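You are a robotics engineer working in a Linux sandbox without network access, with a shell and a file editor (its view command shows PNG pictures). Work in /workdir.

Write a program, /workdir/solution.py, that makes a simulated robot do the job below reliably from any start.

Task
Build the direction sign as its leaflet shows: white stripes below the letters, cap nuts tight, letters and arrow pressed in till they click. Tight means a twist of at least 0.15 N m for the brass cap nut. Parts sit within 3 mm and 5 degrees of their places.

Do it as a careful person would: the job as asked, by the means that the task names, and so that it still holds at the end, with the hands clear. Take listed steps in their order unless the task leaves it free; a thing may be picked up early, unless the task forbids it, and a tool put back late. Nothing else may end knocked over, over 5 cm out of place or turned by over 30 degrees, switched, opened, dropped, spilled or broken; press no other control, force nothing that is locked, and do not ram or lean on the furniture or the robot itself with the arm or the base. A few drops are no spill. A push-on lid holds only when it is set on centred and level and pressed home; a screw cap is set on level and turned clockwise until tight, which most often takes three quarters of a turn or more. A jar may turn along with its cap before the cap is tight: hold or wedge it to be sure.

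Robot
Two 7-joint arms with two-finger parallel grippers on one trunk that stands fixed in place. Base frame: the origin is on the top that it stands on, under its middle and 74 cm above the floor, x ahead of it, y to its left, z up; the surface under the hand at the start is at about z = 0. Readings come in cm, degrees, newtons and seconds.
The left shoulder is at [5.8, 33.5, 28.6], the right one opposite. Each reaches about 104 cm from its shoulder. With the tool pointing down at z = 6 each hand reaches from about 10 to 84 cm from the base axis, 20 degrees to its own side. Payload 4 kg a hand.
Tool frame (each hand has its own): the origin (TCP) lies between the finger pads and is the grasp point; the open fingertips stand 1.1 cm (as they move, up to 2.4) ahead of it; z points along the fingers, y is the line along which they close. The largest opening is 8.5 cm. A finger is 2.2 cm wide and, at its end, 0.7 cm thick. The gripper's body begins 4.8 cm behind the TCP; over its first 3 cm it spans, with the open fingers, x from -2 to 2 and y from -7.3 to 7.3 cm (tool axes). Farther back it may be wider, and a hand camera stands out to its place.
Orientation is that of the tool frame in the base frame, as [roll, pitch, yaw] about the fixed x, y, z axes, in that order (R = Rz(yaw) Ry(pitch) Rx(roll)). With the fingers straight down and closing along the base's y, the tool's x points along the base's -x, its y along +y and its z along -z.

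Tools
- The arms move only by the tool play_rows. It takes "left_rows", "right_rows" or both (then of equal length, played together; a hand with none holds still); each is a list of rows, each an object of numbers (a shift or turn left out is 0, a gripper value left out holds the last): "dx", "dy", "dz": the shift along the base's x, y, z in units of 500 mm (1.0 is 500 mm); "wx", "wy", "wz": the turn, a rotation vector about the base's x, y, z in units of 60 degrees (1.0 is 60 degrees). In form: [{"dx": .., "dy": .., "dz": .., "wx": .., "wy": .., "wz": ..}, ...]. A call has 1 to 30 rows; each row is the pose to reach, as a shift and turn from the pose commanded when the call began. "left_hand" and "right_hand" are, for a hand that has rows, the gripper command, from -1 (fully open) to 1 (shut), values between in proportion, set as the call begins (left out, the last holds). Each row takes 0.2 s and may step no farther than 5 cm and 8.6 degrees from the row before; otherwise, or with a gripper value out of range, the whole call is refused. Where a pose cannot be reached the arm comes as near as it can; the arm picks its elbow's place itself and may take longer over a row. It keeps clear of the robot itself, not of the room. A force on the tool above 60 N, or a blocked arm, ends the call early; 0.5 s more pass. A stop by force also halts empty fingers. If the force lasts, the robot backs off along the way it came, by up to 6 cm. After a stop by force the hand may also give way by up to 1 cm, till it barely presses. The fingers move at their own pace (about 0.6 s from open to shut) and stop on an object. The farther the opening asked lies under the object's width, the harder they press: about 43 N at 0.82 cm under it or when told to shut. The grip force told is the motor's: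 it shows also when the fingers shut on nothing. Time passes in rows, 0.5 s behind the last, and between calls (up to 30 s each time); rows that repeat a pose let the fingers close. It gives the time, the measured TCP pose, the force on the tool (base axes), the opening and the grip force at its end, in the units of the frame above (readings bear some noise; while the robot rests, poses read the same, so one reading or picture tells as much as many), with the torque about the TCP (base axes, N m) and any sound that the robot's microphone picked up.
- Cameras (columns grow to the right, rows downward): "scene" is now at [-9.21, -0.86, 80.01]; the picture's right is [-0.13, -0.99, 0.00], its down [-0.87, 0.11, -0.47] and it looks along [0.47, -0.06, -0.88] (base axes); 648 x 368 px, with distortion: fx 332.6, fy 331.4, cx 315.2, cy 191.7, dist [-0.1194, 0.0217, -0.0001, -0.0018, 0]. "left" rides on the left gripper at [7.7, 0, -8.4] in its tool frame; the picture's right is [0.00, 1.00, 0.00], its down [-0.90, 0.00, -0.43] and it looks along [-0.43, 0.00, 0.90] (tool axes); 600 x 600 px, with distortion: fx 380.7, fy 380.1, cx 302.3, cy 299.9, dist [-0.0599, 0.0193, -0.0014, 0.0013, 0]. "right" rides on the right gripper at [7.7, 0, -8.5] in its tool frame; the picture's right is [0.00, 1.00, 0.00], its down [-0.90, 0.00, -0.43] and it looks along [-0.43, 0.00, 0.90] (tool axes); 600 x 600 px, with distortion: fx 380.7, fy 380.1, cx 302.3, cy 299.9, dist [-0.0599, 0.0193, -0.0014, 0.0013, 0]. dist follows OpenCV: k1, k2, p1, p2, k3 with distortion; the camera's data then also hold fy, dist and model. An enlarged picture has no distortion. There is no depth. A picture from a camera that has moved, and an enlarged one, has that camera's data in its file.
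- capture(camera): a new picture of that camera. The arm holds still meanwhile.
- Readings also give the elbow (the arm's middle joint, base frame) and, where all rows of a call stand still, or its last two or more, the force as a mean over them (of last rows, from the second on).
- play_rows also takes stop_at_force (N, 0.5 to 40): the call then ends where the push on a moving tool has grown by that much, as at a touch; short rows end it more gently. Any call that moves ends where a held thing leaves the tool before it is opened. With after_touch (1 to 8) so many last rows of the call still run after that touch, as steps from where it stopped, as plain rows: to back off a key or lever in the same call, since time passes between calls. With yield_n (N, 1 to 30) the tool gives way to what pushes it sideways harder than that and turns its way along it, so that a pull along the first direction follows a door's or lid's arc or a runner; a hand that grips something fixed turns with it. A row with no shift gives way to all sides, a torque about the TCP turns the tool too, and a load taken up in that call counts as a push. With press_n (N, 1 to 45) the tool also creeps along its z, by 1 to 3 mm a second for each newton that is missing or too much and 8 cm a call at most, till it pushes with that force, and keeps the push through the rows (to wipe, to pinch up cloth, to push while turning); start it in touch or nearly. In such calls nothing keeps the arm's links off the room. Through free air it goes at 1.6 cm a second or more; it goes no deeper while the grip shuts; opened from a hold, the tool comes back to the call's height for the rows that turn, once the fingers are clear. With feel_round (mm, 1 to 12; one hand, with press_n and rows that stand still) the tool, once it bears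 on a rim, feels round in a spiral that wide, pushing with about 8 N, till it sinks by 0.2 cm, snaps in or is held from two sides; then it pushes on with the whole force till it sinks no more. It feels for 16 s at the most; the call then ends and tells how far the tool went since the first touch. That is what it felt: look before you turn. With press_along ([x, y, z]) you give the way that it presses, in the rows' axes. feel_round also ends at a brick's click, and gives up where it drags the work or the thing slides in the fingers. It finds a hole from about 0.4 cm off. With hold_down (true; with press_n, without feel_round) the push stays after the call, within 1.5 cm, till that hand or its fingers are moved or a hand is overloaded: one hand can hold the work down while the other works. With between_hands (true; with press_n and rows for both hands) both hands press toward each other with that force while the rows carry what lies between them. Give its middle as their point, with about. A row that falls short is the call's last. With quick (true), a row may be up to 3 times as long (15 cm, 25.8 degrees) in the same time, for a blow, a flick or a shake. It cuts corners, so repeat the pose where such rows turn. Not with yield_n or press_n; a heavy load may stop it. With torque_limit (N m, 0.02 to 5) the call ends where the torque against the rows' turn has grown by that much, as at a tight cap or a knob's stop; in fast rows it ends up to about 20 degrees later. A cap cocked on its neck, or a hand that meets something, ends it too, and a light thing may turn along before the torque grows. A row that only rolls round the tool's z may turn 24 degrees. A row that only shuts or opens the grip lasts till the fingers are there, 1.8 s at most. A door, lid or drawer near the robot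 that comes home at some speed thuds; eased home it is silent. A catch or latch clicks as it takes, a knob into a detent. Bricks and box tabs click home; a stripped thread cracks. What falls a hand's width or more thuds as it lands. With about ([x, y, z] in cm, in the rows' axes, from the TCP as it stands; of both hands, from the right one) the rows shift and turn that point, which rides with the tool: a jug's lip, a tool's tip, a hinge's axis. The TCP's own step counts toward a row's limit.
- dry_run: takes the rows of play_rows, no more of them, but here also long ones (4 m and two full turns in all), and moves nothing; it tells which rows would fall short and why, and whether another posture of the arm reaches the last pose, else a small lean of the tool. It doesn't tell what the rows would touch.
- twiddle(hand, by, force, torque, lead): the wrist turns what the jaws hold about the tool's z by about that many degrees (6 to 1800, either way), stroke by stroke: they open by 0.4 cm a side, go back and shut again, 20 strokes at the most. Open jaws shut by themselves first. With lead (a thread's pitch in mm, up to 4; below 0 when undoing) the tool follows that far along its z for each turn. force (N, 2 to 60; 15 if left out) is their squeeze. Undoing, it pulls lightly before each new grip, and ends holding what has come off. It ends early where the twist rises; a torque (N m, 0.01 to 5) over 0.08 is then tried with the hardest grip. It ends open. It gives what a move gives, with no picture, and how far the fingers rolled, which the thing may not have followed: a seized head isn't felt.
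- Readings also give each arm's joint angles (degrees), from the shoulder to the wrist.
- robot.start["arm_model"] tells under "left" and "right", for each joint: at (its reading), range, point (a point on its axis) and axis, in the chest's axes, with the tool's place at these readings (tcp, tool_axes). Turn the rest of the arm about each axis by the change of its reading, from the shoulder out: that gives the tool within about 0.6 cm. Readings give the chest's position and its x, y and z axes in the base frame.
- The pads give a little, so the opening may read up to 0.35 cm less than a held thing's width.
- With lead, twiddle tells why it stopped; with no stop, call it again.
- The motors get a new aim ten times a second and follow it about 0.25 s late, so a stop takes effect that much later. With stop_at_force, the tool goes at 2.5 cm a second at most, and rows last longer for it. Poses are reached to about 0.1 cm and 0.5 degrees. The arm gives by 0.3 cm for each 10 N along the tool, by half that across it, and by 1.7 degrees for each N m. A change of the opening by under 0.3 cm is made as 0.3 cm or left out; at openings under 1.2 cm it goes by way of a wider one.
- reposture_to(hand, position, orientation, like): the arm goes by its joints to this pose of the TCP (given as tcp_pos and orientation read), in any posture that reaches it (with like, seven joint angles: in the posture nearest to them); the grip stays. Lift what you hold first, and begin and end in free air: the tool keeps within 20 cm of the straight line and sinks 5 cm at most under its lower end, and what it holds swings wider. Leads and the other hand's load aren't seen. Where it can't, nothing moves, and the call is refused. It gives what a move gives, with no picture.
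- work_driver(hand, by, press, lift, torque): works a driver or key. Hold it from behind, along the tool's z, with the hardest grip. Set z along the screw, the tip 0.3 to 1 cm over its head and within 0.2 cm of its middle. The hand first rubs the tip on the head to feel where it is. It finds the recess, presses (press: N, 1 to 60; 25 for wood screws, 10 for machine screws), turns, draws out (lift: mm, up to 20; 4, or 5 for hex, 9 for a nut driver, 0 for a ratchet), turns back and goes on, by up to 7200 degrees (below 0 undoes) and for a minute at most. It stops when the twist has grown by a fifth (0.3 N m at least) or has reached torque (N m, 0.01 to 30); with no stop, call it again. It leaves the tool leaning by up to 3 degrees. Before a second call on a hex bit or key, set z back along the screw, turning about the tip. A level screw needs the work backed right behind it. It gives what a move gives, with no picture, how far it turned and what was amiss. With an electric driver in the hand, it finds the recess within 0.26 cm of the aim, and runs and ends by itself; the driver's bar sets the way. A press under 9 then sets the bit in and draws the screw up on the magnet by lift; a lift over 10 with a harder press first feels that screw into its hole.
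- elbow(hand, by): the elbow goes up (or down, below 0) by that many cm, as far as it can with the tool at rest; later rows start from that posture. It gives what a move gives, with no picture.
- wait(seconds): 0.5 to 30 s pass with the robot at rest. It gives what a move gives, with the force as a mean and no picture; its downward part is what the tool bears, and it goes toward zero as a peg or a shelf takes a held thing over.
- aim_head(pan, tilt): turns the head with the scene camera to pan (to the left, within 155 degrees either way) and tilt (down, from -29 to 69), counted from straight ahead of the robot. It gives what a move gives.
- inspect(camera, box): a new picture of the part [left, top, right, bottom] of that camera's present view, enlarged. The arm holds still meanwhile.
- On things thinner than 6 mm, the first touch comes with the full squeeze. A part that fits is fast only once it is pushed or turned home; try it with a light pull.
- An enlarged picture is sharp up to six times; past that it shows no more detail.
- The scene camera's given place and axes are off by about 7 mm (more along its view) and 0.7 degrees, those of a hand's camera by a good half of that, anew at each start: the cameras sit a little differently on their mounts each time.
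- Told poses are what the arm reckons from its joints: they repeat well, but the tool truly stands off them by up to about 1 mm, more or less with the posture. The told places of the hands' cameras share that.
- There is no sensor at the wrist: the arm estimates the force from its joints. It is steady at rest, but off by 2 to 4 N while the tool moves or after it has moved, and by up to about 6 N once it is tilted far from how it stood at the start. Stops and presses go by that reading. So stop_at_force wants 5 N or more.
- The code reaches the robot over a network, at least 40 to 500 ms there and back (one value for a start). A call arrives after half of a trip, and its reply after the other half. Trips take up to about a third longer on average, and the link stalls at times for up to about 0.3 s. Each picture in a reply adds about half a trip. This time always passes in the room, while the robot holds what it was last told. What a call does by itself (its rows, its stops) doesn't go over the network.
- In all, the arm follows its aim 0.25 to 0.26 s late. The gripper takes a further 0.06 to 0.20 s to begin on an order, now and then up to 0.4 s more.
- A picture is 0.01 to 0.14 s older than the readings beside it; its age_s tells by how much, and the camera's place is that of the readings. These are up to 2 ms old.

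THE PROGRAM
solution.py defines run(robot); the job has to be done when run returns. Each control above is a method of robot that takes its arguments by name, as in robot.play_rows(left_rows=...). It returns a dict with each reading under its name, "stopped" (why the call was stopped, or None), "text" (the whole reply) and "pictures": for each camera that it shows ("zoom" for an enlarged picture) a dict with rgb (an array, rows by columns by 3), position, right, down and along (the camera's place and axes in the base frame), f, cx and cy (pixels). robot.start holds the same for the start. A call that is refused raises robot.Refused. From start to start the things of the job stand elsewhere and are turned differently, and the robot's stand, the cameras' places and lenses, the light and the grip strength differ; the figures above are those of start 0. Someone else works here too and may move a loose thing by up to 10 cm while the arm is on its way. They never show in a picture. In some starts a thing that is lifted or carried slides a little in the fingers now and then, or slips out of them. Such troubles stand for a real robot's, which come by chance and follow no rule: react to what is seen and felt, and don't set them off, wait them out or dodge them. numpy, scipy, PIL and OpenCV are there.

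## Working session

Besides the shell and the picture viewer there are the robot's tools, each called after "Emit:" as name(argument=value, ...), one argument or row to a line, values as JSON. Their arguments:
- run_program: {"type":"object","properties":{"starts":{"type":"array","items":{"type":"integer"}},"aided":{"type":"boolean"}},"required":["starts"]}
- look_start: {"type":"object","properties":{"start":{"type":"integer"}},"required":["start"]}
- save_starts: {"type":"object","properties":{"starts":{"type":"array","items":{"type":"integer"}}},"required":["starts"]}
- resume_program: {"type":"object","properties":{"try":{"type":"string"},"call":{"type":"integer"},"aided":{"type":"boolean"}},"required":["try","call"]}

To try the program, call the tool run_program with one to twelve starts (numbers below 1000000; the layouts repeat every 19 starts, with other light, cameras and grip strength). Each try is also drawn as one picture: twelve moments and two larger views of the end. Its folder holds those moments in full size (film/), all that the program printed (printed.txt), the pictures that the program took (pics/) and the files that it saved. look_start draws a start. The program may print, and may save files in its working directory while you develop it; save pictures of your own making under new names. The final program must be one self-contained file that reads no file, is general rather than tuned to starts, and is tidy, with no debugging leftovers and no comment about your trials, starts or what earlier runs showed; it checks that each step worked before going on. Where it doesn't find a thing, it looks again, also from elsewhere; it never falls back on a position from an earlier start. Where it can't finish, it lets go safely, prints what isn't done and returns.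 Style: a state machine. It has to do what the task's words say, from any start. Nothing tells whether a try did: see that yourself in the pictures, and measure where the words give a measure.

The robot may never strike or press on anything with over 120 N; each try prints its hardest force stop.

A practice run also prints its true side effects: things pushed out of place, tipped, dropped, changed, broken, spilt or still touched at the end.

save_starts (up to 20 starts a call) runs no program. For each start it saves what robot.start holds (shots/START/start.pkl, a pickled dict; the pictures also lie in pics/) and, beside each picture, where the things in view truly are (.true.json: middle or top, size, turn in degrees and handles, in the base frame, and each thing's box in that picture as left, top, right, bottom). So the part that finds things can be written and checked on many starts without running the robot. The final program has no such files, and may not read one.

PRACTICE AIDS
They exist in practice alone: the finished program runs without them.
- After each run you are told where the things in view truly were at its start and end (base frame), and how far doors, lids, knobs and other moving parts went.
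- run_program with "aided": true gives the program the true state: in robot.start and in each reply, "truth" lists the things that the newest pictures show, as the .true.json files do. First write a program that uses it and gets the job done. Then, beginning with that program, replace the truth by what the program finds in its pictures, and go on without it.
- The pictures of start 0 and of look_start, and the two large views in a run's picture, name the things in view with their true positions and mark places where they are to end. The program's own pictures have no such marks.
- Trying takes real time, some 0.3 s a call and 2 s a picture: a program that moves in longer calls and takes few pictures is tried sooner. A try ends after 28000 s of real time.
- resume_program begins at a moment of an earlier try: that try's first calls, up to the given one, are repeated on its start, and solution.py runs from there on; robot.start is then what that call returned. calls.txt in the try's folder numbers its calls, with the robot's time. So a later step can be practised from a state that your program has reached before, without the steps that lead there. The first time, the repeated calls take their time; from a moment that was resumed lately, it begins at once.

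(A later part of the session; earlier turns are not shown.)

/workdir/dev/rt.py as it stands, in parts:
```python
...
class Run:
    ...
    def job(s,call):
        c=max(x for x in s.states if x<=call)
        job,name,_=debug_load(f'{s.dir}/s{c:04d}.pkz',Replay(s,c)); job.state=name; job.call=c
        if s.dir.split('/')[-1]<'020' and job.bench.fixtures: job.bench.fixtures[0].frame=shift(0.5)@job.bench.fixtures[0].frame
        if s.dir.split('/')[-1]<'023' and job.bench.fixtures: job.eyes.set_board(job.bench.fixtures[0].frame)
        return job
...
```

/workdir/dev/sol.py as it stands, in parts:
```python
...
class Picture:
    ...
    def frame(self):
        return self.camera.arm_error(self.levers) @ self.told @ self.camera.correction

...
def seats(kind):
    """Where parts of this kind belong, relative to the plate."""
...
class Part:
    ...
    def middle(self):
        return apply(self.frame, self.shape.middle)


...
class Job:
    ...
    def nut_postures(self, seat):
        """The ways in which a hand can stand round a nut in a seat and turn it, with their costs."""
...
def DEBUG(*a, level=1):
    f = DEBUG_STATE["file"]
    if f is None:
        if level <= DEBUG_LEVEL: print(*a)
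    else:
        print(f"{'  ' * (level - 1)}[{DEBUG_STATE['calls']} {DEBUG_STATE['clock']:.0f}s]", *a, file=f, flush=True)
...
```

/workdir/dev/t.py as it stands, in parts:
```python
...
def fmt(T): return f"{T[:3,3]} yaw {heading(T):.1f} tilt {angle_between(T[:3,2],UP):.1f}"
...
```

```bash
cd /workdir; W=200 dev/L 024_start34 487 600 'plan|gripped|TROUBLE|seen .*\(|studied|seated|== (check|tighten|rel|review|fin|make)' | head -20;  grep -E "room" runs/024_start34/log.txt | head -3; cat runs/024_start34/printed.txt | tail -3; cd dev; cat > q55.py <<'EOF'
from rt import *
import sys
r=Run(sys.argv[1]); j=r.job(int(sys.argv[2])); print(fmt(j.bench.plate.frame),[(p.kind,p.frame[:3,3].round(1)) for p in j.bench.built if p.kind=='nut'])
for seat in seats('nut'):
    s=j.bench.plate.frame@seat; w=j.nut_postures(s); print(s[:3,3].round(1),sorted(round(x[0],1) for x in w))
print([(q.kind,q.middle.round(1),round(q.worth,2)) for q in j.bench.loose])
EOF
python3 q55.py 024_start34 600
```

```text
[487 902s] gripped 2.21 39.8 [-1.1 0. 0.2] [-0.028 -0.026 0.025 -0.247 -0.136 -0.293]
[499 921s] == tighten nut right cpu 119
[538 1016s] seated nut [ 0.016 0.024 0.046 -0.099 -0.001 -0.003] 0.93 [ 35.035 -26.339 -0.094] -97.92
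[547 1034s] seated nut [ 0.017 0.023 0.051 -0.104 0.013 0.007] 0.95 [ 35.034 -26.349 -0.095] -97.92
[547 1034s] == release nut right cpu 120
[548 1036s] == check nut right cpu 120
[549 1036s] seated nut [ 0.019 0.028 0.045 -0.082 0.017 -0.003] 0.89 [ 35.015 -26.376 -0.095] -97.93
[549 1036s] plan nut [ 14.3 -58.6 0.6] right by way of [36. -4. 0.] 0 cost 1.7 grasp 2.19 15 0.55 0.3 0.76
[552 1050s] seen right ('nut', [14.4, -58.7, 0.6], 0.71)
[552 1050s] plan nut [ 14.4 -58.7 0.6] right by way of [36. -4. 0.] 0 cost 1.7 grasp 2.19 15 0.55 0.3 0.76
[557 1064s] gripped 2.21 39.3 [-0.9 -1.2 0.7] [-0.021 0.028 0.034 -0.021 -0.226 0.272]
[566 1077s] plan nut [36. -4. 0.7] left by way of [44. -4. 0.] 0 cost 0.2 grasp 2.19 0 0.0 0.45 0.83
[571 1094s] seen left ('nut', [36.0, -4.1, 0.6], 0.92)
[571 1094s] plan nut [36. -4.1 0.6] left by way of [44. -4. 0.] 0 cost 0.2 grasp 2.19 0 0.0 0.45 0.83
[576 1107s] gripped 2.21 39.7 [-0.2 -0.1 0.3] [-0.002 -0.072 -0.033 0.079 0.244 -0.047]
[583 1116s] plan nut [44. -4.1 0.7] left by way of [36. -4. 0.] 0 cost 0.2 grasp 2.19 0 0.0 0.45 0.83
[586 1124s] seen left ('nut', [44.0, -4.0, 0.6], 0.93)
[586 1124s] plan nut [44. -4. 0.6] left by way of [36. -4. 0.] 0 cost 0.2 grasp 2.19 0 0.0 0.45 0.83
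[591 1138s] gripped 2.21 39.6 [-0.6 0.6 -0.2] [-0.021 0.051 -0.059 -0.082 0.171 -0.146]
[598 1146s] plan nut [36. -4. 0.7] left by way of [44. -4. 0.] 0 cost 0.2 grasp 2.19 0 0.0 0.45 0.83
[95 178s] == make_room  left cpu 12
[95 178s] room 3 inf None None
Not done: 1 nut not built in; 1 I not built in; 1 E not built in; 1 X not built in; 1 T not built in; 1 W not built in; 1 C not built in; 1 arrow not built in. The last trouble: the nut is not where it was.
troubles 3
end at call 735 clock 1423.9 cpu 283 MB 354
[ 35.015 -26.376  -0.095] yaw -97.9 tilt 0.4 [('nut', array([12.2,  4.5,  3.6])), ('nut', array([-12.2,  -4.5,   3.6])), ('nut', array([-12.2,   4.5,   3.6]))]
[ 41.1 -14.9   3.6] [0.0, 0.0, 0.0, 0.0, 0.0, 0.0, 0.0, 0.0, 0.0, 0.0, 0.0, 0.0, 0.0, 0.0, 0.0, 0.6, 0.6, 0.8, 0.8, 1.7, 2.7]
[ 37.8 -39.1   3.5] [0.0, 0.0, 0.0, 0.0, 0.0, 0.0, 0.0, 0.0, 0.5, 0.8, 1.7, 1.8]
[ 32.2 -13.7   3.5] [0.0, 0.0, 0.0, 0.0, 0.0, 0.0, 0.0, 0.0, 0.0, 0.0, 0.0, 0.0, 0.0, 0.0, 0.0, 0.2, 0.5, 0.8, 0.9, 1.0, 2.5, 2.6]
[ 28.8 -37.8   3.4] [4.5, 4.5, 4.5, 4.5, 4.5, 4.5, 4.5, 5.1, 5.1, 5.1, 5.1, 5.1]
[('W', array([10.8, -2.5,  1.3]), 0.63), ('C', array([46.3, 23.9,  1.3]), 0.74), ('X', array([52.3, 16.5,  1.5]), 0.61), ('T', array([50.6,  4. ,  2. ]), 0.77), ('E', array([26.3, 25.3,  1.4]), 0.73), ('arrow', array([19.2, -9.1,  1.4]), 0.82), ('I', array([19.9,  9.6,  0.6]), 0.65), ('nut', array([36. , -4. ,  0.7]), 0.93)]
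```

```bash
cd /workdir/runs; grep -c "== follow_sign" */log.txt | grep -v ":0"; echo; for d in 019* 021* 024* 025* 022*; do echo -n "$d: "; grep -E "^\[[0-9]+ [0-9]+s\] plate " $d/log.txt | sed -E 's/.*plate \[ *([-0-9.]+) +([-0-9.]+).*/\1 \2/' | awk 'NR==1{x=$1;y=$2} {d=sqrt(($1-x)^2+($2-y)^2); if(d>m)m=d} END{printf "%.1f; ", m}'; done; echo; cat ../dev/q44.py | head -30
```

```text
019_start3/log.txt:9
019_start6/log.txt:5

019_start0: 0.3; 019_start1: 0.2; 019_start2: 0.4; 019_start3: 1.2; 019_start4: 0.3; 019_start5: 0.3; 019_start6: 0.5; 019_start7: 0.3; 019_start8: 0.6; 019_start9: 0.3; 021_start1: 0.3; 021_start10: 0.3; 021_start11: 0.3; 021_start12: 0.1; 021_start13: 0.4; 021_start14: 0.3; 021_start15: 0.3; 021_start16: 0.5; 021_start17: 0.2; 021_start18: 0.2; 024_start19: 0.2; 024_start20: 0.2; 024_start24: 0.3; 024_start26: 0.3; 024_start27: 0.2; 024_start28: 0.2; 024_start31: 0.3; 024_start32: 0.3; 024_start34: 0.2; 024_start35: 0.2; 025_start39: 0.2; 025_start40: 0.1; 025_start42: 0.2; 025_start44: 0.4; 025_start47: 0.2; 025_start48: 0.3; 025_start53: 0.1; 022_start12: 0.3; 022_start13: 0.3; 022_start15: 0.2; 022_start2: 0.2; 022_start3: 0.1; 022_start4: 0.2; 022_start5: 0.1; 022_start6: 0.2; 022_start8: 0.2; 022_start9: 0.2; 
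from rt import *
import sys,re
# real slip-outs: the calls from the grip to the loss
for d in sorted(sum((glob.glob(f'../runs/{a}_*') for a in sys.argv[1:]),[])):
    if not os.path.exists(d+'/log.txt'): continue
    L=open(d+'/log.txt').read().split('\n'); r=None
    for i,l in enumerate(L):
        if 'TROUBLE' in l and 'left the tool' in l:
            r=r or Run(d[8:]); c=int(l[1:].split()[0]); g=next(x for x in L[i::-1] if 'gripped' in x); c0=int(g[1:].split()[0])
            p=next(x for x in L[i::-1] if '] plan' in x); hand='left' if ' left ' in p else 'right'
            print(d[8:],p.split()[3],p[p.index('grasp'):],'force',g.split()[4])
            t0=r.replies[c0][2]['clock']
            print('    ',*[f"{n[:4]}{len(k.get(hand+'_rows',[])) or ''}@{rep['clock']-t0:.1f}s{np.round(rep[hand+'_tcp_pos']).astype(int).tolist()}" for n,k,rep in (r.replies[x] for x in range(c0,c+1)) if hand+'_tcp_pos' in rep])
```

```bash
cd /workdir; cat > mk.sh <<'EOF'
#!/bin/bash
# ./mk.sh [exp.py]: debug build (solution.py only loads dev/run_sol.py); ./mk.sh -f: final build without the DEBUG lines
cd /workdir
cat src/[1-9]*.py src/00_debug.py > dev/sol.py
if [ "$1" = -f ]; then cat src/[1-9]*.py | grep -v '^ *DEBUG' > solution.py
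else cat dev/sol.py "$@" > dev/run_sol.py; python3 -m py_compile dev/run_sol.py
echo 'exec(compile(open("/workdir/dev/run_sol.py").read(), "/workdir/dev/run_sol.py", "exec"))' > solution.py; fi
python3 -m py_compile solution.py && wc -l solution.py
EOF
./mk.sh -f; grep -n -i -E "debug|truth|open\(|import " solution.py; head -30 solution.py
```

```text
2923 solution.py
1:import contextlib
2:import copy
3:import functools
4:import itertools
5:import math
7:import cv2
8:import numpy as np
9:from scipy.ndimage import map_coordinates
10:from scipy.optimize import least_squares
11:from scipy.spatial import ConvexHull, cKDTree
12:from scipy.spatial.transform import Rotation
import contextlib
import copy
import functools
import itertools
import math

import cv2
import numpy as np
from scipy.ndimage import map_coordinates
from scipy.optimize import least_squares
from scipy.spatial import ConvexHull, cKDTree
from scipy.spatial.transform import Rotation

# Lengths are in cm, angles in degrees, poses are 4 x 4 matrices in the robot's base frame.

HANDS = ("left", "right")
UP = np.array([0, 0, 1.0])


# ---------------------------------------------------------------- geometry

def turn(vector):
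    """Rotation matrix of a rotation vector."""
    return cv2.Rodrigues(np.radians(np.asarray(vector, float)))[0]


def turn_vector(matrix):
    return Rotation.from_matrix(matrix[..., :3, :3]).as_rotvec(degrees=True)
```

Emit:
run_program(
  starts=[57],
)

```text
start 57: the program ran to its end; ended at 1658 s after 771 calls; force stops 0; side effects: none; picture: runs/026_start57/film.png
truly, at the start (base frame, cm): dark sign backplate middle [33.3, -9.1, 2.2], turned -91.0 degrees; green sign slat middle [37.2, -38.0, 1.9], turned 0.0 degrees; blue sign slat middle [37.2, -47.0, 1.9], turned 0.0 degrees; standoff barrel middle [21.5, -16.5, 0.9], turned -173.0 degrees; standoff barrel middle [13.1, 1.3, 0.9], turned -54.0 degrees; standoff barrel middle [47.4, -1.1, 0.9], turned 20.0 degrees; standoff barrel middle [47.1, -7.0, 0.9], turned 109.0 degrees; brass cap nut middle [48.1, -14.1, 0.7], turned -158.0 degrees; brass cap nut middle [40.3, -32.3, 0.7], turned 98.0 degrees; brass cap nut middle [30.2, -57.0, 0.7], turned -40.0 degrees; brass cap nut middle [20.5, -27.5, 0.7], turned -156.0 degrees; white letter e middle [61.9, 26.9, 1.0], turned -113.0 degrees; white letter x middle [34.1, 41.6, 1.0], turned -93.0 degrees; white letter i middle [48.7, 37.0, 0.6], turned 139.0 degrees; white letter t middle [47.3, 7.8, 0.8], turned 86.0 degrees; white letter w middle [27.6, 11.8, 0.9], turned -150.0 degrees
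truly, at the end (base frame, cm): dark sign backplate middle [33.1, -9.3, 2.2], turned -91.0 degrees; green sign slat middle [37.5, -9.5, 3.3], turned -91.0 degrees; blue sign slat middle [28.6, -9.3, 3.3], turned -91.0 degrees; brass cap nut middle [37.4, -21.6, 4.3], turned -173.0 degrees; brass cap nut middle [37.8, 2.8, 4.3], turned 109.0 degrees; brass cap nut middle [28.8, 3.0, 4.3], turned -22.0 degrees; brass cap nut middle [28.4, -21.4, 4.3], turned -175.0 degrees; white letter e middle [37.6, -3.9, 3.8], turned -91.0 degrees; white letter x middle [37.6, -8.2, 3.8], turned -91.0 degrees; white letter i middle [37.5, -11.6, 3.8], turned 88.0 degrees; white letter t middle [37.4, -14.9, 3.8], turned -91.0 degrees; white letter w middle [28.7, -4.1, 3.8], turned -91.0 degrees; white letter c middle [28.6, -9.4, 3.8], turned -92.0 degrees; white pinned arrow middle [28.5, -15.1, 3.8], turned -91.0 degrees
The sign is built.
```

```bash
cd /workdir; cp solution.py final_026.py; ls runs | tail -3
```

```text
025_start48
025_start53
026_start57
```

View /workdir/runs/026_start57/film.png

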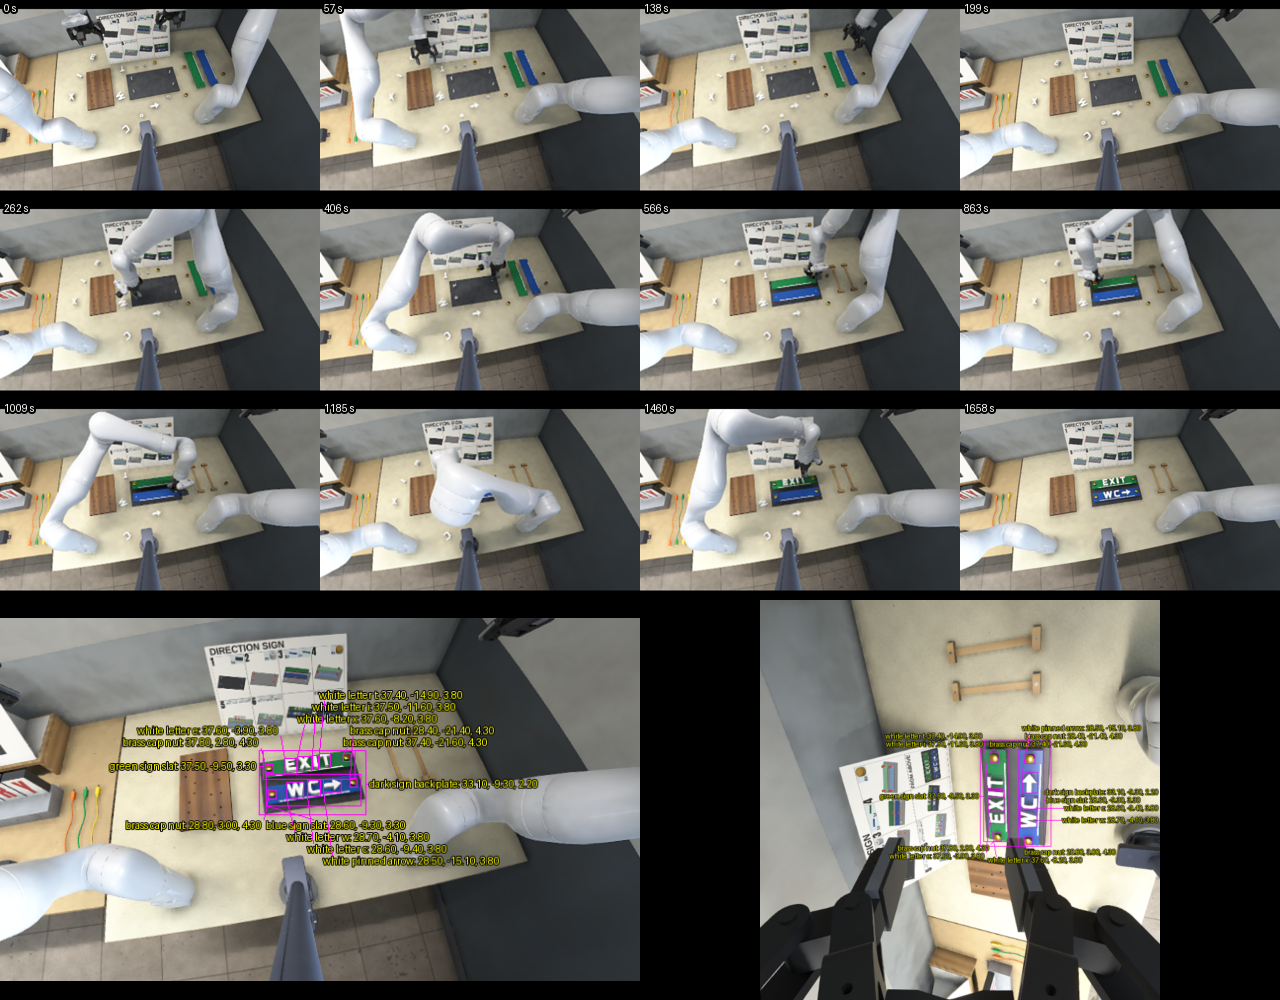

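```bash
cd /workdir; sed -i 's/^DROP_SEED, DROP_P = .*/DROP_SEED, DROP_P = 1, {"letter": 0.4, "nut": 0.45, "barrel": 0.2, "green": 0.08, "blue": 0.08}/' exp/drop2.py; ./mk.sh exp/drop2.py; cat solution.py; rm -rf runs/01[0-8]* runs/00* 2>/dev/null; df -h /workdir | tail -1; ls runs | head -3; grep -l "runs/0[01]\|Run('0[01]" dev/*.py | head
```

```text
1 solution.py
exec(compile(open("/workdir/dev/run_sol.py").read(), "/workdir/dev/run_sol.py", "exec"))
/dev/vda        252G   23G   59G  28% /
019_start0
019_start1
019_start2
dev/b1.py
dev/ba.py
dev/m1.py
dev/plan1.py
dev/q1.py
dev/q10.py
dev/q11.py
dev/q13.py
dev/q2.py
dev/q4.py
```

Emit:
run_program(
  starts=[58,69,72,59,61,63,65,66,70,75],
  aided=true,
)

```text
start 58: the program ran to its end; ended at 3114 s after 1492 calls; force stops 0; side effects: none; picture: runs/027_start58/film.png
truly, at the start (base frame, cm): dark sign backplate middle [29.8, -27.8, 2.2], turned -17.0 degrees; green sign slat middle [37.2, -53.0, 1.9], turned 0.0 degrees; blue sign slat middle [37.2, -62.0, 1.9], turned 0.0 degrees; standoff barrel middle [38.3, -8.3, 0.9], turned 6.0 degrees; standoff barrel middle [44.2, -7.9, 0.9], turned 16.0 degrees; standoff barrel middle [50.5, 20.6, 0.9], turned 153.0 degrees; standoff barrel middle [40.3, -12.2, 0.9], turned -9.0 degrees; brass cap nut middle [36.7, -45.6, 0.7], turned -33.0 degrees; brass cap nut middle [38.2, -69.2, 0.7], turned -158.0 degrees; white letter e middle [9.6, -7.3, 1.0], turned 0.0 degrees; white letter x middle [12.0, 17.7, 1.0], turned -84.0 degrees; white letter i middle [15.8, 1.6, 0.6], turned 35.0 degrees; white letter t middle [27.5, 20.8, 0.8], turned 39.0 degrees; white letter w middle [38.5, 24.7, 0.9], turned 91.0 degrees; white letter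 c middle [26.5, -6.9, 0.9], turned -132.0 degrees; white pinned arrow middle [58.5, 1.2, 1.0], turned -177.0 degrees
truly, at the end (base frame, cm): dark sign backplate middle [34.3, -27.3, 2.2], turned -18.0 degrees; green sign slat middle [35.7, -23.0, 3.3], turned -18.0 degrees; blue sign slat middle [32.9, -31.5, 3.3], turned -18.0 degrees; brass cap nut middle [24.1, -19.1, 4.3], turned 107.0 degrees; brass cap nut middle [21.3, -27.7, 4.3], turned 58.0 degrees; brass cap nut middle [47.3, -26.8, 4.3], turned 11.0 degrees; brass cap nut middle [44.4, -35.4, 4.3], turned -170.0 degrees; white letter e middle [30.3, -21.2, 3.8], turned -18.0 degrees; white letter x middle [34.4, -22.6, 3.8], turned 162.0 degrees; white letter i middle [37.7, -23.6, 3.8], turned -18.0 degrees; white letter t middle [40.8, -24.7, 3.8], turned -18.0 degrees; white letter w middle [28.0, -29.9, 3.8], turned -18.0 degrees; white letter c middle [35.9, -5.6, 1.6], turned -84.0 degrees; white pinned arrow middle [38.4, -33.3, 3.8], turned -18.0 degrees
Not done: 1 C not built in. The last trouble: test drop.
troubles 10
end at call 1492 clock 3113.6 cpu 785 MB 357

start 69: the program ran to its end; ended at 5137 s after 2062 calls; force stops 0; side effects: none; picture: runs/027_start69/film.png
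truly, at the start (base frame, cm): dark sign backplate middle [22.4, -0.3, 2.2], turned -3.0 degrees; green sign slat middle [32.2, -33.0, 1.9], turned 0.0 degrees; blue sign slat middle [32.2, -42.0, 1.9], turned 0.0 degrees; standoff barrel middle [56.7, 20.9, 0.9], turned 137.0 degrees; standoff barrel middle [21.1, 42.7, 0.9], turned -38.0 degrees; standoff barrel middle [32.6, -15.4, 0.9], turned 81.0 degrees; standoff barrel middle [49.0, 23.4, 0.9], turned 63.0 degrees; brass cap nut middle [27.5, -25.5, 0.7], turned 28.0 degrees; brass cap nut middle [36.5, -26.3, 0.7], turned -102.0 degrees; brass cap nut middle [37.2, -15.3, 0.7], turned 153.0 degrees; brass cap nut middle [22.9, -19.8, 0.7], turned 164.0 degrees; white letter e middle [34.1, 46.1, 1.0], turned 16.0 degrees; white letter x middle [35.8, 38.8, 1.0], turned 96.0 degrees; white letter i middle [50.8, 29.7, 0.6], turned 38.0 degrees; white letter t middle [17.1, 35.8, 0.8], turned 12.0 degrees; white letter w middle [45.3, 40.0, 0.9], turned -159.0 degrees
truly, at the end (base frame, cm): dark sign backplate middle [26.5, 1.3, 2.2], turned -3.0 degrees; green sign slat middle [26.8, 5.8, 3.3], turned -4.0 degrees; blue sign slat middle [26.2, -3.2, 3.3], turned -3.0 degrees; brass cap nut middle [14.6, 6.5, 4.3], turned -42.0 degrees; brass cap nut middle [14.0, -2.4, 4.3], turned -142.0 degrees; brass cap nut middle [38.4, -3.9, 4.3], turned 137.0 degrees; brass cap nut middle [38.9, 5.1, 4.3], turned -152.0 degrees; white letter e middle [21.2, 6.2, 3.8], turned -3.0 degrees; white letter x middle [25.5, 5.9, 3.8], turned -3.0 degrees; white letter i middle [28.9, 5.7, 3.8], turned -4.0 degrees; white letter t middle [32.2, 5.5, 3.8], turned -4.0 degrees; white letter w middle [21.0, -2.9,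 3.8], turned -4.0 degrees; white letter c middle [26.3, -3.2, 3.8], turned -3.0 degrees; white pinned arrow middle [32.0, -3.5, 3.8], turned -3.0 degrees
The sign is built.
troubles 11
end at call 2062 clock 5136.9 cpu 1321 MB 390

start 72: the program ran to its end; ended at 4260 s after 1668 calls; force stops 0; side effects: none; picture: runs/027_start72/film.png
truly, at the start (base frame, cm): dark sign backplate middle [34.9, -26.5, 2.2], turned -98.0 degrees; green sign slat middle [37.2, -53.0, 1.9], turned 0.0 degrees; blue sign slat middle [37.2, -62.0, 1.9], turned 0.0 degrees; standoff barrel middle [20.5, -32.4, 0.9], turned -112.0 degrees; standoff barrel middle [16.0, -29.9, 0.9], turned 59.0 degrees; standoff barrel middle [33.1, 22.0, 0.9], turned 15.0 degrees; standoff barrel middle [15.1, -24.7, 0.9], turned 89.0 degrees; brass cap nut middle [46.0, -71.2, 0.7], turned -121.0 degrees; brass cap nut middle [19.7, -15.6, 0.7], turned -154.0 degrees; white letter e middle [26.3, 25.3, 1.0], turned -83.0 degrees; white letter x middle [52.0, 16.5, 1.1], turned 173.0 degrees; white letter i middle [20.2, 9.4, 0.6], turned -47.0 degrees; white letter t middle [50.4, 4.0, 1.6], turned 151.0 degrees; white letter w middle [10.9, -2.5, 0.9], turned 67.0 degrees; white letter c middle [46.2, 23.7, 0.9], turned 118.0 degrees; white pinned arrow middle [19.2, -8.9, 1.0], turned 67.0 degrees
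truly, at the end (base frame, cm): dark sign backplate middle [36.9, -22.5, 2.2], turned -98.0 degrees; green sign slat middle [41.3, -23.1, 3.3], turned -98.0 degrees; blue sign slat middle [32.4, -21.9, 3.3], turned -98.0 degrees; brass cap nut middle [39.6, -35.2, 4.3], turned 164.0 degrees; brass cap nut middle [30.7, -34.0, 4.3], turned -141.0 degrees; brass cap nut middle [34.2, -9.8, 4.3], turned -139.0 degrees; brass cap nut middle [43.1, -11.1, 4.3], turned -110.0 degrees; white letter e middle [42.1, -17.6, 3.8], turned -98.0 degrees; white letter x middle [41.5, -21.8, 3.8], turned 82.0 degrees; white letter i middle [41.0, -25.2, 3.8], turned -98.0 degrees; white letter t middle [40.5, -28.4, 3.8], turned -98.0 degrees; white letter w middle [47.1, -29.1, 1.5], turned -98.0 degrees; white letter c middle [11.9, 9.8, 1.0], turned 123.0 degrees; white pinned arrow middle [31.6, -27.7, 3.8], turned -98.0 degrees
Not done: 1 W not built in; 1 C not built in. The last trouble: the C is not where it was.
troubles 12
end at call 1668 clock 4260.1 cpu 1156 MB 357

start 59: the program ran to its end; ended at 1767 s after 852 calls; force stops 0; side effects: none; picture: runs/027_start59/film.png
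truly, at the start (base frame, cm): dark sign backplate middle [31.7, -8.5, 2.2], turned -89.0 degrees; green sign slat middle [37.2, -38.0, 1.9], turned 0.0 degrees; blue sign slat middle [37.2, -47.0, 1.9], turned 0.0 degrees; standoff barrel middle [44.9, 11.0, 0.9], turned 56.0 degrees; standoff barrel middle [11.6, 3.8, 0.9], turned -41.0 degrees; standoff barrel middle [17.9, 2.4, 0.9], turned 74.0 degrees; standoff barrel middle [11.0, 8.9, 0.9], turned -98.0 degrees; brass cap nut middle [10.2, -11.1, 0.7], turned -139.0 degrees; brass cap nut middle [16.5, -11.6, 0.7], turned 106.0 degrees; brass cap nut middle [43.4, -29.9, 0.7], turned 165.0 degrees; white letter e middle [46.3, 1.1, 1.0], turned -7.0 degrees; white letter x middle [34.6, 41.1, 1.0], turned -86.0 degrees; white letter i middle [49.0, 40.4, 0.6], turned 52.0 degrees; white letter t middle [20.3, 21.3, 0.8], turned -57.0 degrees; white letter w middle [59.7, 23.8, 0.9], turned 61.0 degrees; white letter c middle [28.3, 14.6, 1.3], turned 89.0 degrees
truly, at the end (base frame, cm): dark sign backplate middle [31.7, -8.2, 2.2], turned -88.0 degrees; green sign slat middle [36.3, -8.1, 3.3], turned -88.0 degrees; blue sign slat middle [27.2, -8.3, 3.3], turned -88.0 degrees; brass cap nut middle [27.6, -20.5, 4.3], turned -124.0 degrees; brass cap nut middle [26.8, 3.8, 4.3], turned 124.0 degrees; brass cap nut middle [35.8, 4.1, 4.3], turned 32.0 degrees; brass cap nut middle [36.6, -20.2, 4.3], turned 147.0 degrees; white letter e middle [36.1, -2.5, 3.8], turned -88.0 degrees; white letter x middle [36.2, -6.8, 3.8], turned -88.0 degrees; white letter i middle [36.3, -10.2, 3.8], turned -89.0 degrees; white letter t middle [36.5, -13.5, 3.8], turned -88.0 degrees; white letter w middle [27.0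, -3.1, 3.8], turned -87.0 degrees; white letter c middle [27.2, -8.4, 3.8], turned -88.0 degrees; white pinned arrow middle [27.4, -14.1, 3.8], turned -88.0 degrees
The sign is built.
troubles 4
end at call 852 clock 1766.8 cpu 180 MB 361

start 61: the program ran to its end; ended at 3310 s after 1459 calls; force stops 0; side effects: none; picture: runs/027_start61/film.png
truly, at the start (base frame, cm): dark sign backplate middle [32.1, -7.0, 2.2], turned -91.0 degrees; green sign slat middle [27.2, -38.0, 1.9], turned 0.0 degrees; blue sign slat middle [27.2, -47.0, 1.9], turned 0.0 degrees; standoff barrel middle [13.1, -17.8, 0.9], turned -14.0 degrees; standoff barrel middle [14.2, 33.7, 0.9], turned 76.0 degrees; standoff barrel middle [6.4, 7.6, 0.9], turned 89.0 degrees; standoff barrel middle [43.9, 23.0, 0.9], turned -134.0 degrees; brass cap nut middle [14.6, -27.3, 0.7], turned 118.0 degrees; brass cap nut middle [24.6, -32.8, 0.7], turned 9.0 degrees; brass cap nut middle [35.8, -30.4, 0.7], turned -57.0 degrees; white letter e middle [17.9, -2.0, 1.0], turned -82.0 degrees; white letter x middle [1.8, 13.5, 1.0], turned -86.0 degrees; white letter i middle [46.5, 28.0, 0.6], turned -111.0 degrees; white letter t middle [12.4, 4.0, 0.8], turned -86.0 degrees; white letter w middle [16.1, 12.9, 1.2], turned -49.0 degrees; white letter c middle [9.4, -10.5, 0.9], turned 25.0 degrees
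truly, at the end (base frame, cm): dark sign backplate middle [32.2, -6.9, 2.2], turned -91.0 degrees; green sign slat middle [36.7, -7.0, 3.3], turned -91.0 degrees; blue sign slat middle [27.7, -6.8, 3.3], turned -91.0 degrees; brass cap nut middle [27.8, 5.3, 4.3], turned 73.0 degrees; brass cap nut middle [36.8, 5.2, 4.3], turned -122.0 degrees; brass cap nut middle [27.5, -19.1, 4.3], turned 25.0 degrees; brass cap nut middle [36.5, -19.2, 4.3], turned -52.0 degrees; white letter e middle [36.8, -1.4, 3.8], turned -91.0 degrees; white letter x middle [36.7, -5.7, 3.8], turned -91.0 degrees; white letter i middle [36.7, -9.1, 3.8], turned 89.0 degrees; white letter t middle [36.6, -12.4, 3.8], turned -91.0 degrees; white letter w middle [27.8, -1.6, 3.8], turned -91.0 degrees; white letter c middle [27.7, -6.9, 3.8], turned -91.0 degrees; white pinned arrow middle [32.6, 3.5, 2.2], turned -93.0 degrees
Not done: 1 arrow not built in. The last trouble: the arrow is not where it was.
troubles 20
end at call 1459 clock 3309.9 cpu 922 MB 352

start 63: the program ran to its end; ended at 7360 s after 2429 calls; force stops 0; side effects: none; picture: runs/027_start63/film.png
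truly, at the start (base frame, cm): dark sign backplate middle [21.8, -14.0, 2.2], turned 96.0 degrees; green sign slat middle [37.2, -43.0, 1.9], turned 0.0 degrees; blue sign slat middle [37.2, -52.0, 1.9], turned 0.0 degrees; standoff barrel middle [34.9, 5.8, 0.9], turned -40.0 degrees; standoff barrel middle [44.4, -7.4, 0.9], turned 165.0 degrees; standoff barrel middle [53.8, 20.3, 0.9], turned 46.0 degrees; standoff barrel middle [39.8, 8.0, 0.9], turned 2.0 degrees; brass cap nut middle [37.6, -17.0, 0.7], turned 6.0 degrees; brass cap nut middle [35.8, -4.1, 0.7], turned 4.0 degrees; brass cap nut middle [5.0, -21.9, 0.7], turned -145.0 degrees; brass cap nut middle [44.7, -21.4, 0.7], turned -179.0 degrees; white letter e middle [18.2, 20.3, 1.0], turned 160.0 degrees; white letter x middle [15.9, 6.6, 1.0], turned -21.0 degrees; white letter i middle [43.9, 31.4, 0.6], turned -86.0 degrees; white letter t middle [9.2, 20.0, 0.8], turned 174.0 degrees; white letter w middle [32.2, 33.3, 0.9], turned -118.0 degrees
truly, at the end (base frame, cm): dark sign backplate middle [21.8, -13.8, 2.2], turned 96.0 degrees; green sign slat middle [26.2, -13.3, 3.3], turned -84.0 degrees; blue sign slat middle [17.3, -14.3, 3.3], turned -84.0 degrees; brass cap nut middle [27.5, -25.4, 4.3], turned -8.0 degrees; brass cap nut middle [16.1, -2.1, 4.3], turned -41.0 degrees; brass cap nut middle [25.0, -1.2, 4.3], turned -110.0 degrees; brass cap nut middle [18.6, -26.4, 4.3], turned 138.0 degrees; white letter e middle [25.7, -7.7, 3.8], turned -84.0 degrees; white letter x middle [26.1, -12.0, 3.8], turned 96.0 degrees; white letter i middle [20.2, -6.5, 1.8], turned -148.0 degrees; white letter t middle [26.8, -18.7, 3.8], turned -84.0 degrees; white letter w middle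 [16.8, -9.1, 3.8], turned -84.0 degrees; white letter c middle [17.4, -14.4, 3.8], turned -84.0 degrees; white pinned arrow middle [18.0, -20.1, 3.8], turned -84.0 degrees
Not done: 1 I not built in. The last trouble: the W is not in its seat.
troubles 19
end at call 2429 clock 7360.1 cpu 2537 MB 351

start 65: the program ran to its end; ended at 3349 s after 1490 calls; force stops 0; side effects: none; picture: runs/027_start65/film.png
truly, at the start (base frame, cm): dark sign backplate middle [32.9, -13.5, 2.2], turned -92.0 degrees; green sign slat middle [37.2, -43.0, 1.9], turned 0.0 degrees; blue sign slat middle [37.2, -52.0, 1.9], turned 0.0 degrees; standoff barrel middle [19.1, 18.2, 0.9], turned 171.0 degrees; standoff barrel middle [50.2, -6.1, 0.9], turned 2.0 degrees; standoff barrel middle [48.3, 33.1, 0.9], turned 80.0 degrees; standoff barrel middle [31.6, 34.5, 0.9], turned 157.0 degrees; brass cap nut middle [22.3, -33.1, 0.7], turned -52.0 degrees; brass cap nut middle [46.3, -10.1, 0.7], turned -127.0 degrees; brass cap nut middle [36.8, -37.8, 0.7], turned 45.0 degrees; brass cap nut middle [16.4, -22.2, 0.7], turned 2.0 degrees; white letter e middle [22.0, 35.3, 1.0], turned -147.0 degrees; white letter x middle [47.7, -0.1, 1.0], turned 5.0 degrees; white letter i middle [42.4, 6.6, 0.6], turned -147.0 degrees; white letter t middle [18.7, 3.4, 0.8], turned -54.0 degrees; white letter w middle [39.7, 29.2, 1.3], turned 167.0 degrees
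truly, at the end (base frame, cm): dark sign backplate middle [33.5, -10.4, 2.2], turned -86.0 degrees; green sign slat middle [38.0, -10.0, 3.3], turned -86.0 degrees; blue sign slat middle [29.0, -10.6, 3.3], turned -86.0 degrees; brass cap nut middle [38.9, -22.2, 4.3], turned -56.0 degrees; brass cap nut middle [28.1, 1.5, 4.3], turned -105.0 degrees; brass cap nut middle [37.1, 2.1, 4.3], turned 39.0 degrees; brass cap nut middle [29.9, -22.9, 4.3], turned -5.0 degrees; white letter e middle [37.6, -4.4, 3.8], turned -86.0 degrees; white letter x middle [37.9, -8.7, 3.8], turned -86.0 degrees; white letter i middle [38.1, -11.6, 4.2], turned -43.0 degrees; white letter t middle [18.4, -20.0, 1.1], turned 111.0 degrees; white letter w middle [28.6, -5.4, 3.8], turned -86.0 degrees; white letter c middle [29.0, -10.7, 3.8], turned -86.0 degrees; white pinned arrow middle [29.4, -16.4, 3.8], turned -86.0 degrees
Not done: the I is in place but not fast; 1 T not built in. The last trouble: test drop.
troubles 6
end at call 1490 clock 3349.2 cpu 673 MB 405

start 66: the program ran to its end; ended at 1730 s after 920 calls; force stops 0; side effects: none; picture: runs/027_start66/film.png
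truly, at the start (base frame, cm): dark sign backplate middle [34.2, -13.6, 2.2], turned -92.0 degrees; green sign slat middle [37.2, -43.0, 1.9], turned 0.0 degrees; blue sign slat middle [37.2, -52.0, 1.9], turned 0.0 degrees; standoff barrel middle [47.9, -9.1, 0.9], turned -25.0 degrees; standoff barrel middle [6.0, 14.5, 0.9], turned -158.0 degrees; standoff barrel middle [36.5, 32.1, 0.9], turned 18.0 degrees; standoff barrel middle [20.2, 18.9, 0.9], turned 29.0 degrees; brass cap nut middle [25.3, -32.2, 0.7], turned 14.0 degrees; brass cap nut middle [12.0, -20.8, 0.7], turned 144.0 degrees; brass cap nut middle [43.4, -57.1, 0.7], turned 176.0 degrees; brass cap nut middle [12.9, -9.2, 0.7], turned 135.0 degrees; white letter e middle [24.7, 29.8, 0.9], turned 65.0 degrees; white letter x middle [20.6, 7.7, 1.0], turned -64.0 degrees; white letter i middle [56.1, 30.1, 0.6], turned 82.0 degrees; white letter t middle [19.9, -3.7, 0.8], turned 140.0 degrees; white letter w middle [13.0, 3.6, 0.9], turned 83.0 degrees
truly, at the end (base frame, cm): dark sign backplate middle [34.2, -13.6, 2.2], turned -92.0 degrees; green sign slat middle [38.7, -13.8, 3.3], turned -92.0 degrees; blue sign slat middle [29.7, -13.6, 3.3], turned -92.0 degrees; brass cap nut middle [38.3, -26.0, 4.3], turned 1.0 degrees; brass cap nut middle [29.4, -25.7, 4.3], turned 163.0 degrees; brass cap nut middle [39.0, -1.6, 4.3], turned -49.0 degrees; brass cap nut middle [30.0, -1.3, 4.3], turned 128.0 degrees; white letter e middle [38.8, -8.2, 3.8], turned -92.0 degrees; white letter x middle [38.7, -12.5, 3.8], turned -91.0 degrees; white letter i middle [38.6, -15.9, 3.8], turned 89.0 degrees; white letter t middle [38.5, -19.2, 3.8], turned -92.0 degrees; white letter w middle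 [29.9, -8.4, 3.8], turned -92.0 degrees; white letter c middle [29.7, -13.7, 3.8], turned -92.0 degrees; white pinned arrow middle [29.5, -19.4, 3.8], turned -91.0 degrees
The sign is built.
troubles 5
end at call 920 clock 1730.0 cpu 214 MB 361

start 70: the program ran to its end; ended at 4727 s after 2018 calls; force stops 0; side effects: none; picture: runs/027_start70/film.png
truly, at the start (base frame, cm): dark sign backplate middle [31.2, -2.2, 2.2], turned -84.0 degrees; green sign slat middle [37.2, -33.0, 1.9], turned 0.0 degrees; blue sign slat middle [37.2, -42.0, 1.9], turned 0.0 degrees; standoff barrel middle [44.6, 14.6, 0.9], turned 1.0 degrees; standoff barrel middle [46.8, 10.5, 0.9], turned -135.0 degrees; standoff barrel middle [53.3, 42.0, 0.9], turned 150.0 degrees; standoff barrel middle [5.9, 20.5, 0.9], turned 11.0 degrees; brass cap nut middle [9.6, -22.5, 0.7], turned 140.0 degrees; brass cap nut middle [46.3, -4.5, 0.7], turned 42.0 degrees; brass cap nut middle [11.7, -13.4, 0.7], turned 25.0 degrees; brass cap nut middle [38.0, -24.2, 0.7], turned -98.0 degrees; white letter e middle [41.7, 19.1, 1.0], turned 98.0 degrees; white letter x middle [21.1, 37.2, 1.0], turned 130.0 degrees; white letter i middle [40.1, 43.6, 0.6], turned -170.0 degrees; white letter t middle [16.7, 23.4, 0.8], turned 84.0 degrees; white letter w middle [24.1, 45.0, 0.9], turned 133.0 degrees
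truly, at the end (base frame, cm): dark sign backplate middle [35.0, -4.0, 2.2], turned -99.0 degrees; green sign slat middle [39.5, -4.6, 3.3], turned -99.0 degrees; blue sign slat middle [30.6, -3.3, 3.3], turned -99.0 degrees; brass cap nut middle [41.4, 7.4, 4.3], turned -151.0 degrees; brass cap nut middle [37.5, -16.7, 4.3], turned 29.0 degrees; brass cap nut middle [32.5, 8.8, 4.3], turned 55.0 degrees; brass cap nut middle [28.6, -15.3, 4.3], turned -157.0 degrees; white letter e middle [40.3, 0.9, 3.9], turned -99.0 degrees; white letter x middle [39.7, -3.3, 3.8], turned -99.0 degrees; white letter i middle [34.4, -3.8, 1.8], turned -6.0 degrees; white letter t middle [38.6, -10.0, 3.8], turned -99.0 degrees; white letter w middle [31.4, 1.9, 3.8], turned -99.0 degrees; white letter c middle [30.6, -3.4, 3.8], turned -100.0 degrees; white pinned arrow middle [29.6, -9.0, 3.8], turned -99.0 degrees
Not done: 1 I not built in. The last trouble: test drop.
troubles 12
end at call 2018 clock 4727.3 cpu 818 MB 405

start 75: the program ran to its end; ended at 5239 s after 1878 calls; force stops 0; side effects: none; picture: runs/027_start75/film.png
truly, at the start (base frame, cm): dark sign backplate middle [28.2, -8.0, 2.2], turned -89.0 degrees; green sign slat middle [32.2, -38.0, 1.9], turned 0.0 degrees; blue sign slat middle [32.2, -47.0, 1.9], turned 0.0 degrees; standoff barrel middle [12.9, 17.2, 0.9], turned 107.0 degrees; standoff barrel middle [20.4, 33.2, 0.9], turned 175.0 degrees; standoff barrel middle [35.3, 12.0, 0.9], turned 40.0 degrees; standoff barrel middle [6.1, 9.9, 0.9], turned -136.0 degrees; brass cap nut middle [7.8, -14.1, 0.7], turned 83.0 degrees; brass cap nut middle [45.5, -52.7, 0.7], turned -13.0 degrees; brass cap nut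 middle [11.3, -8.4, 0.7], turned 12.0 degrees; brass cap nut middle [14.2, -16.9, 0.7], turned 41.0 degrees; white letter e middle [41.0, -10.2, 1.0], turned -1.0 degrees; white letter x middle [16.8, 24.2, 1.0], turned 15.0 degrees; white letter i middle [50.0, 28.9, 0.6], turned -73.0 degrees; white letter t middle [47.5, 21.0, 1.1], turned 138.0 degrees; white letter w middle [37.9, 41.1, 0.9], turned 4.0 degrees
truly, at the end (base frame, cm): dark sign backplate middle [28.2, -8.1, 2.2], turned -89.0 degrees; green sign slat middle [32.7, -8.1, 3.3], turned -89.0 degrees; blue sign slat middle [23.8, -8.0, 3.3], turned -89.0 degrees; brass cap nut middle [23.6, 4.1, 4.3], turned 128.0 degrees; brass cap nut middle [32.8, -20.2, 4.3], turned -64.0 degrees; brass cap nut middle [32.6, 4.2, 4.3], turned -3.0 degrees; brass cap nut middle [23.8, -20.3, 4.3], turned 25.0 degrees; white letter e middle [32.6, -2.5, 3.8], turned -89.0 degrees; white letter x middle [27.9, -6.0, 3.5], turned 91.0 degrees; white letter i middle [32.7, -10.2, 3.8], turned 91.0 degrees; white letter t middle [32.7, -13.5, 3.8], turned -89.0 degrees; white letter w middle [23.7, -2.8, 3.8], turned -89.0 degrees; white letter c middle [23.8, -8.1, 3.8], turned -89.0 degrees; white pinned arrow middle [23.8, -13.8, 3.8], turned -89.0 degrees
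Not done: 1 X not built in. The last trouble: the left hand cannot get to its pose.
troubles 15
end at call 1878 clock 5239.2 cpu 1156 MB 356
```

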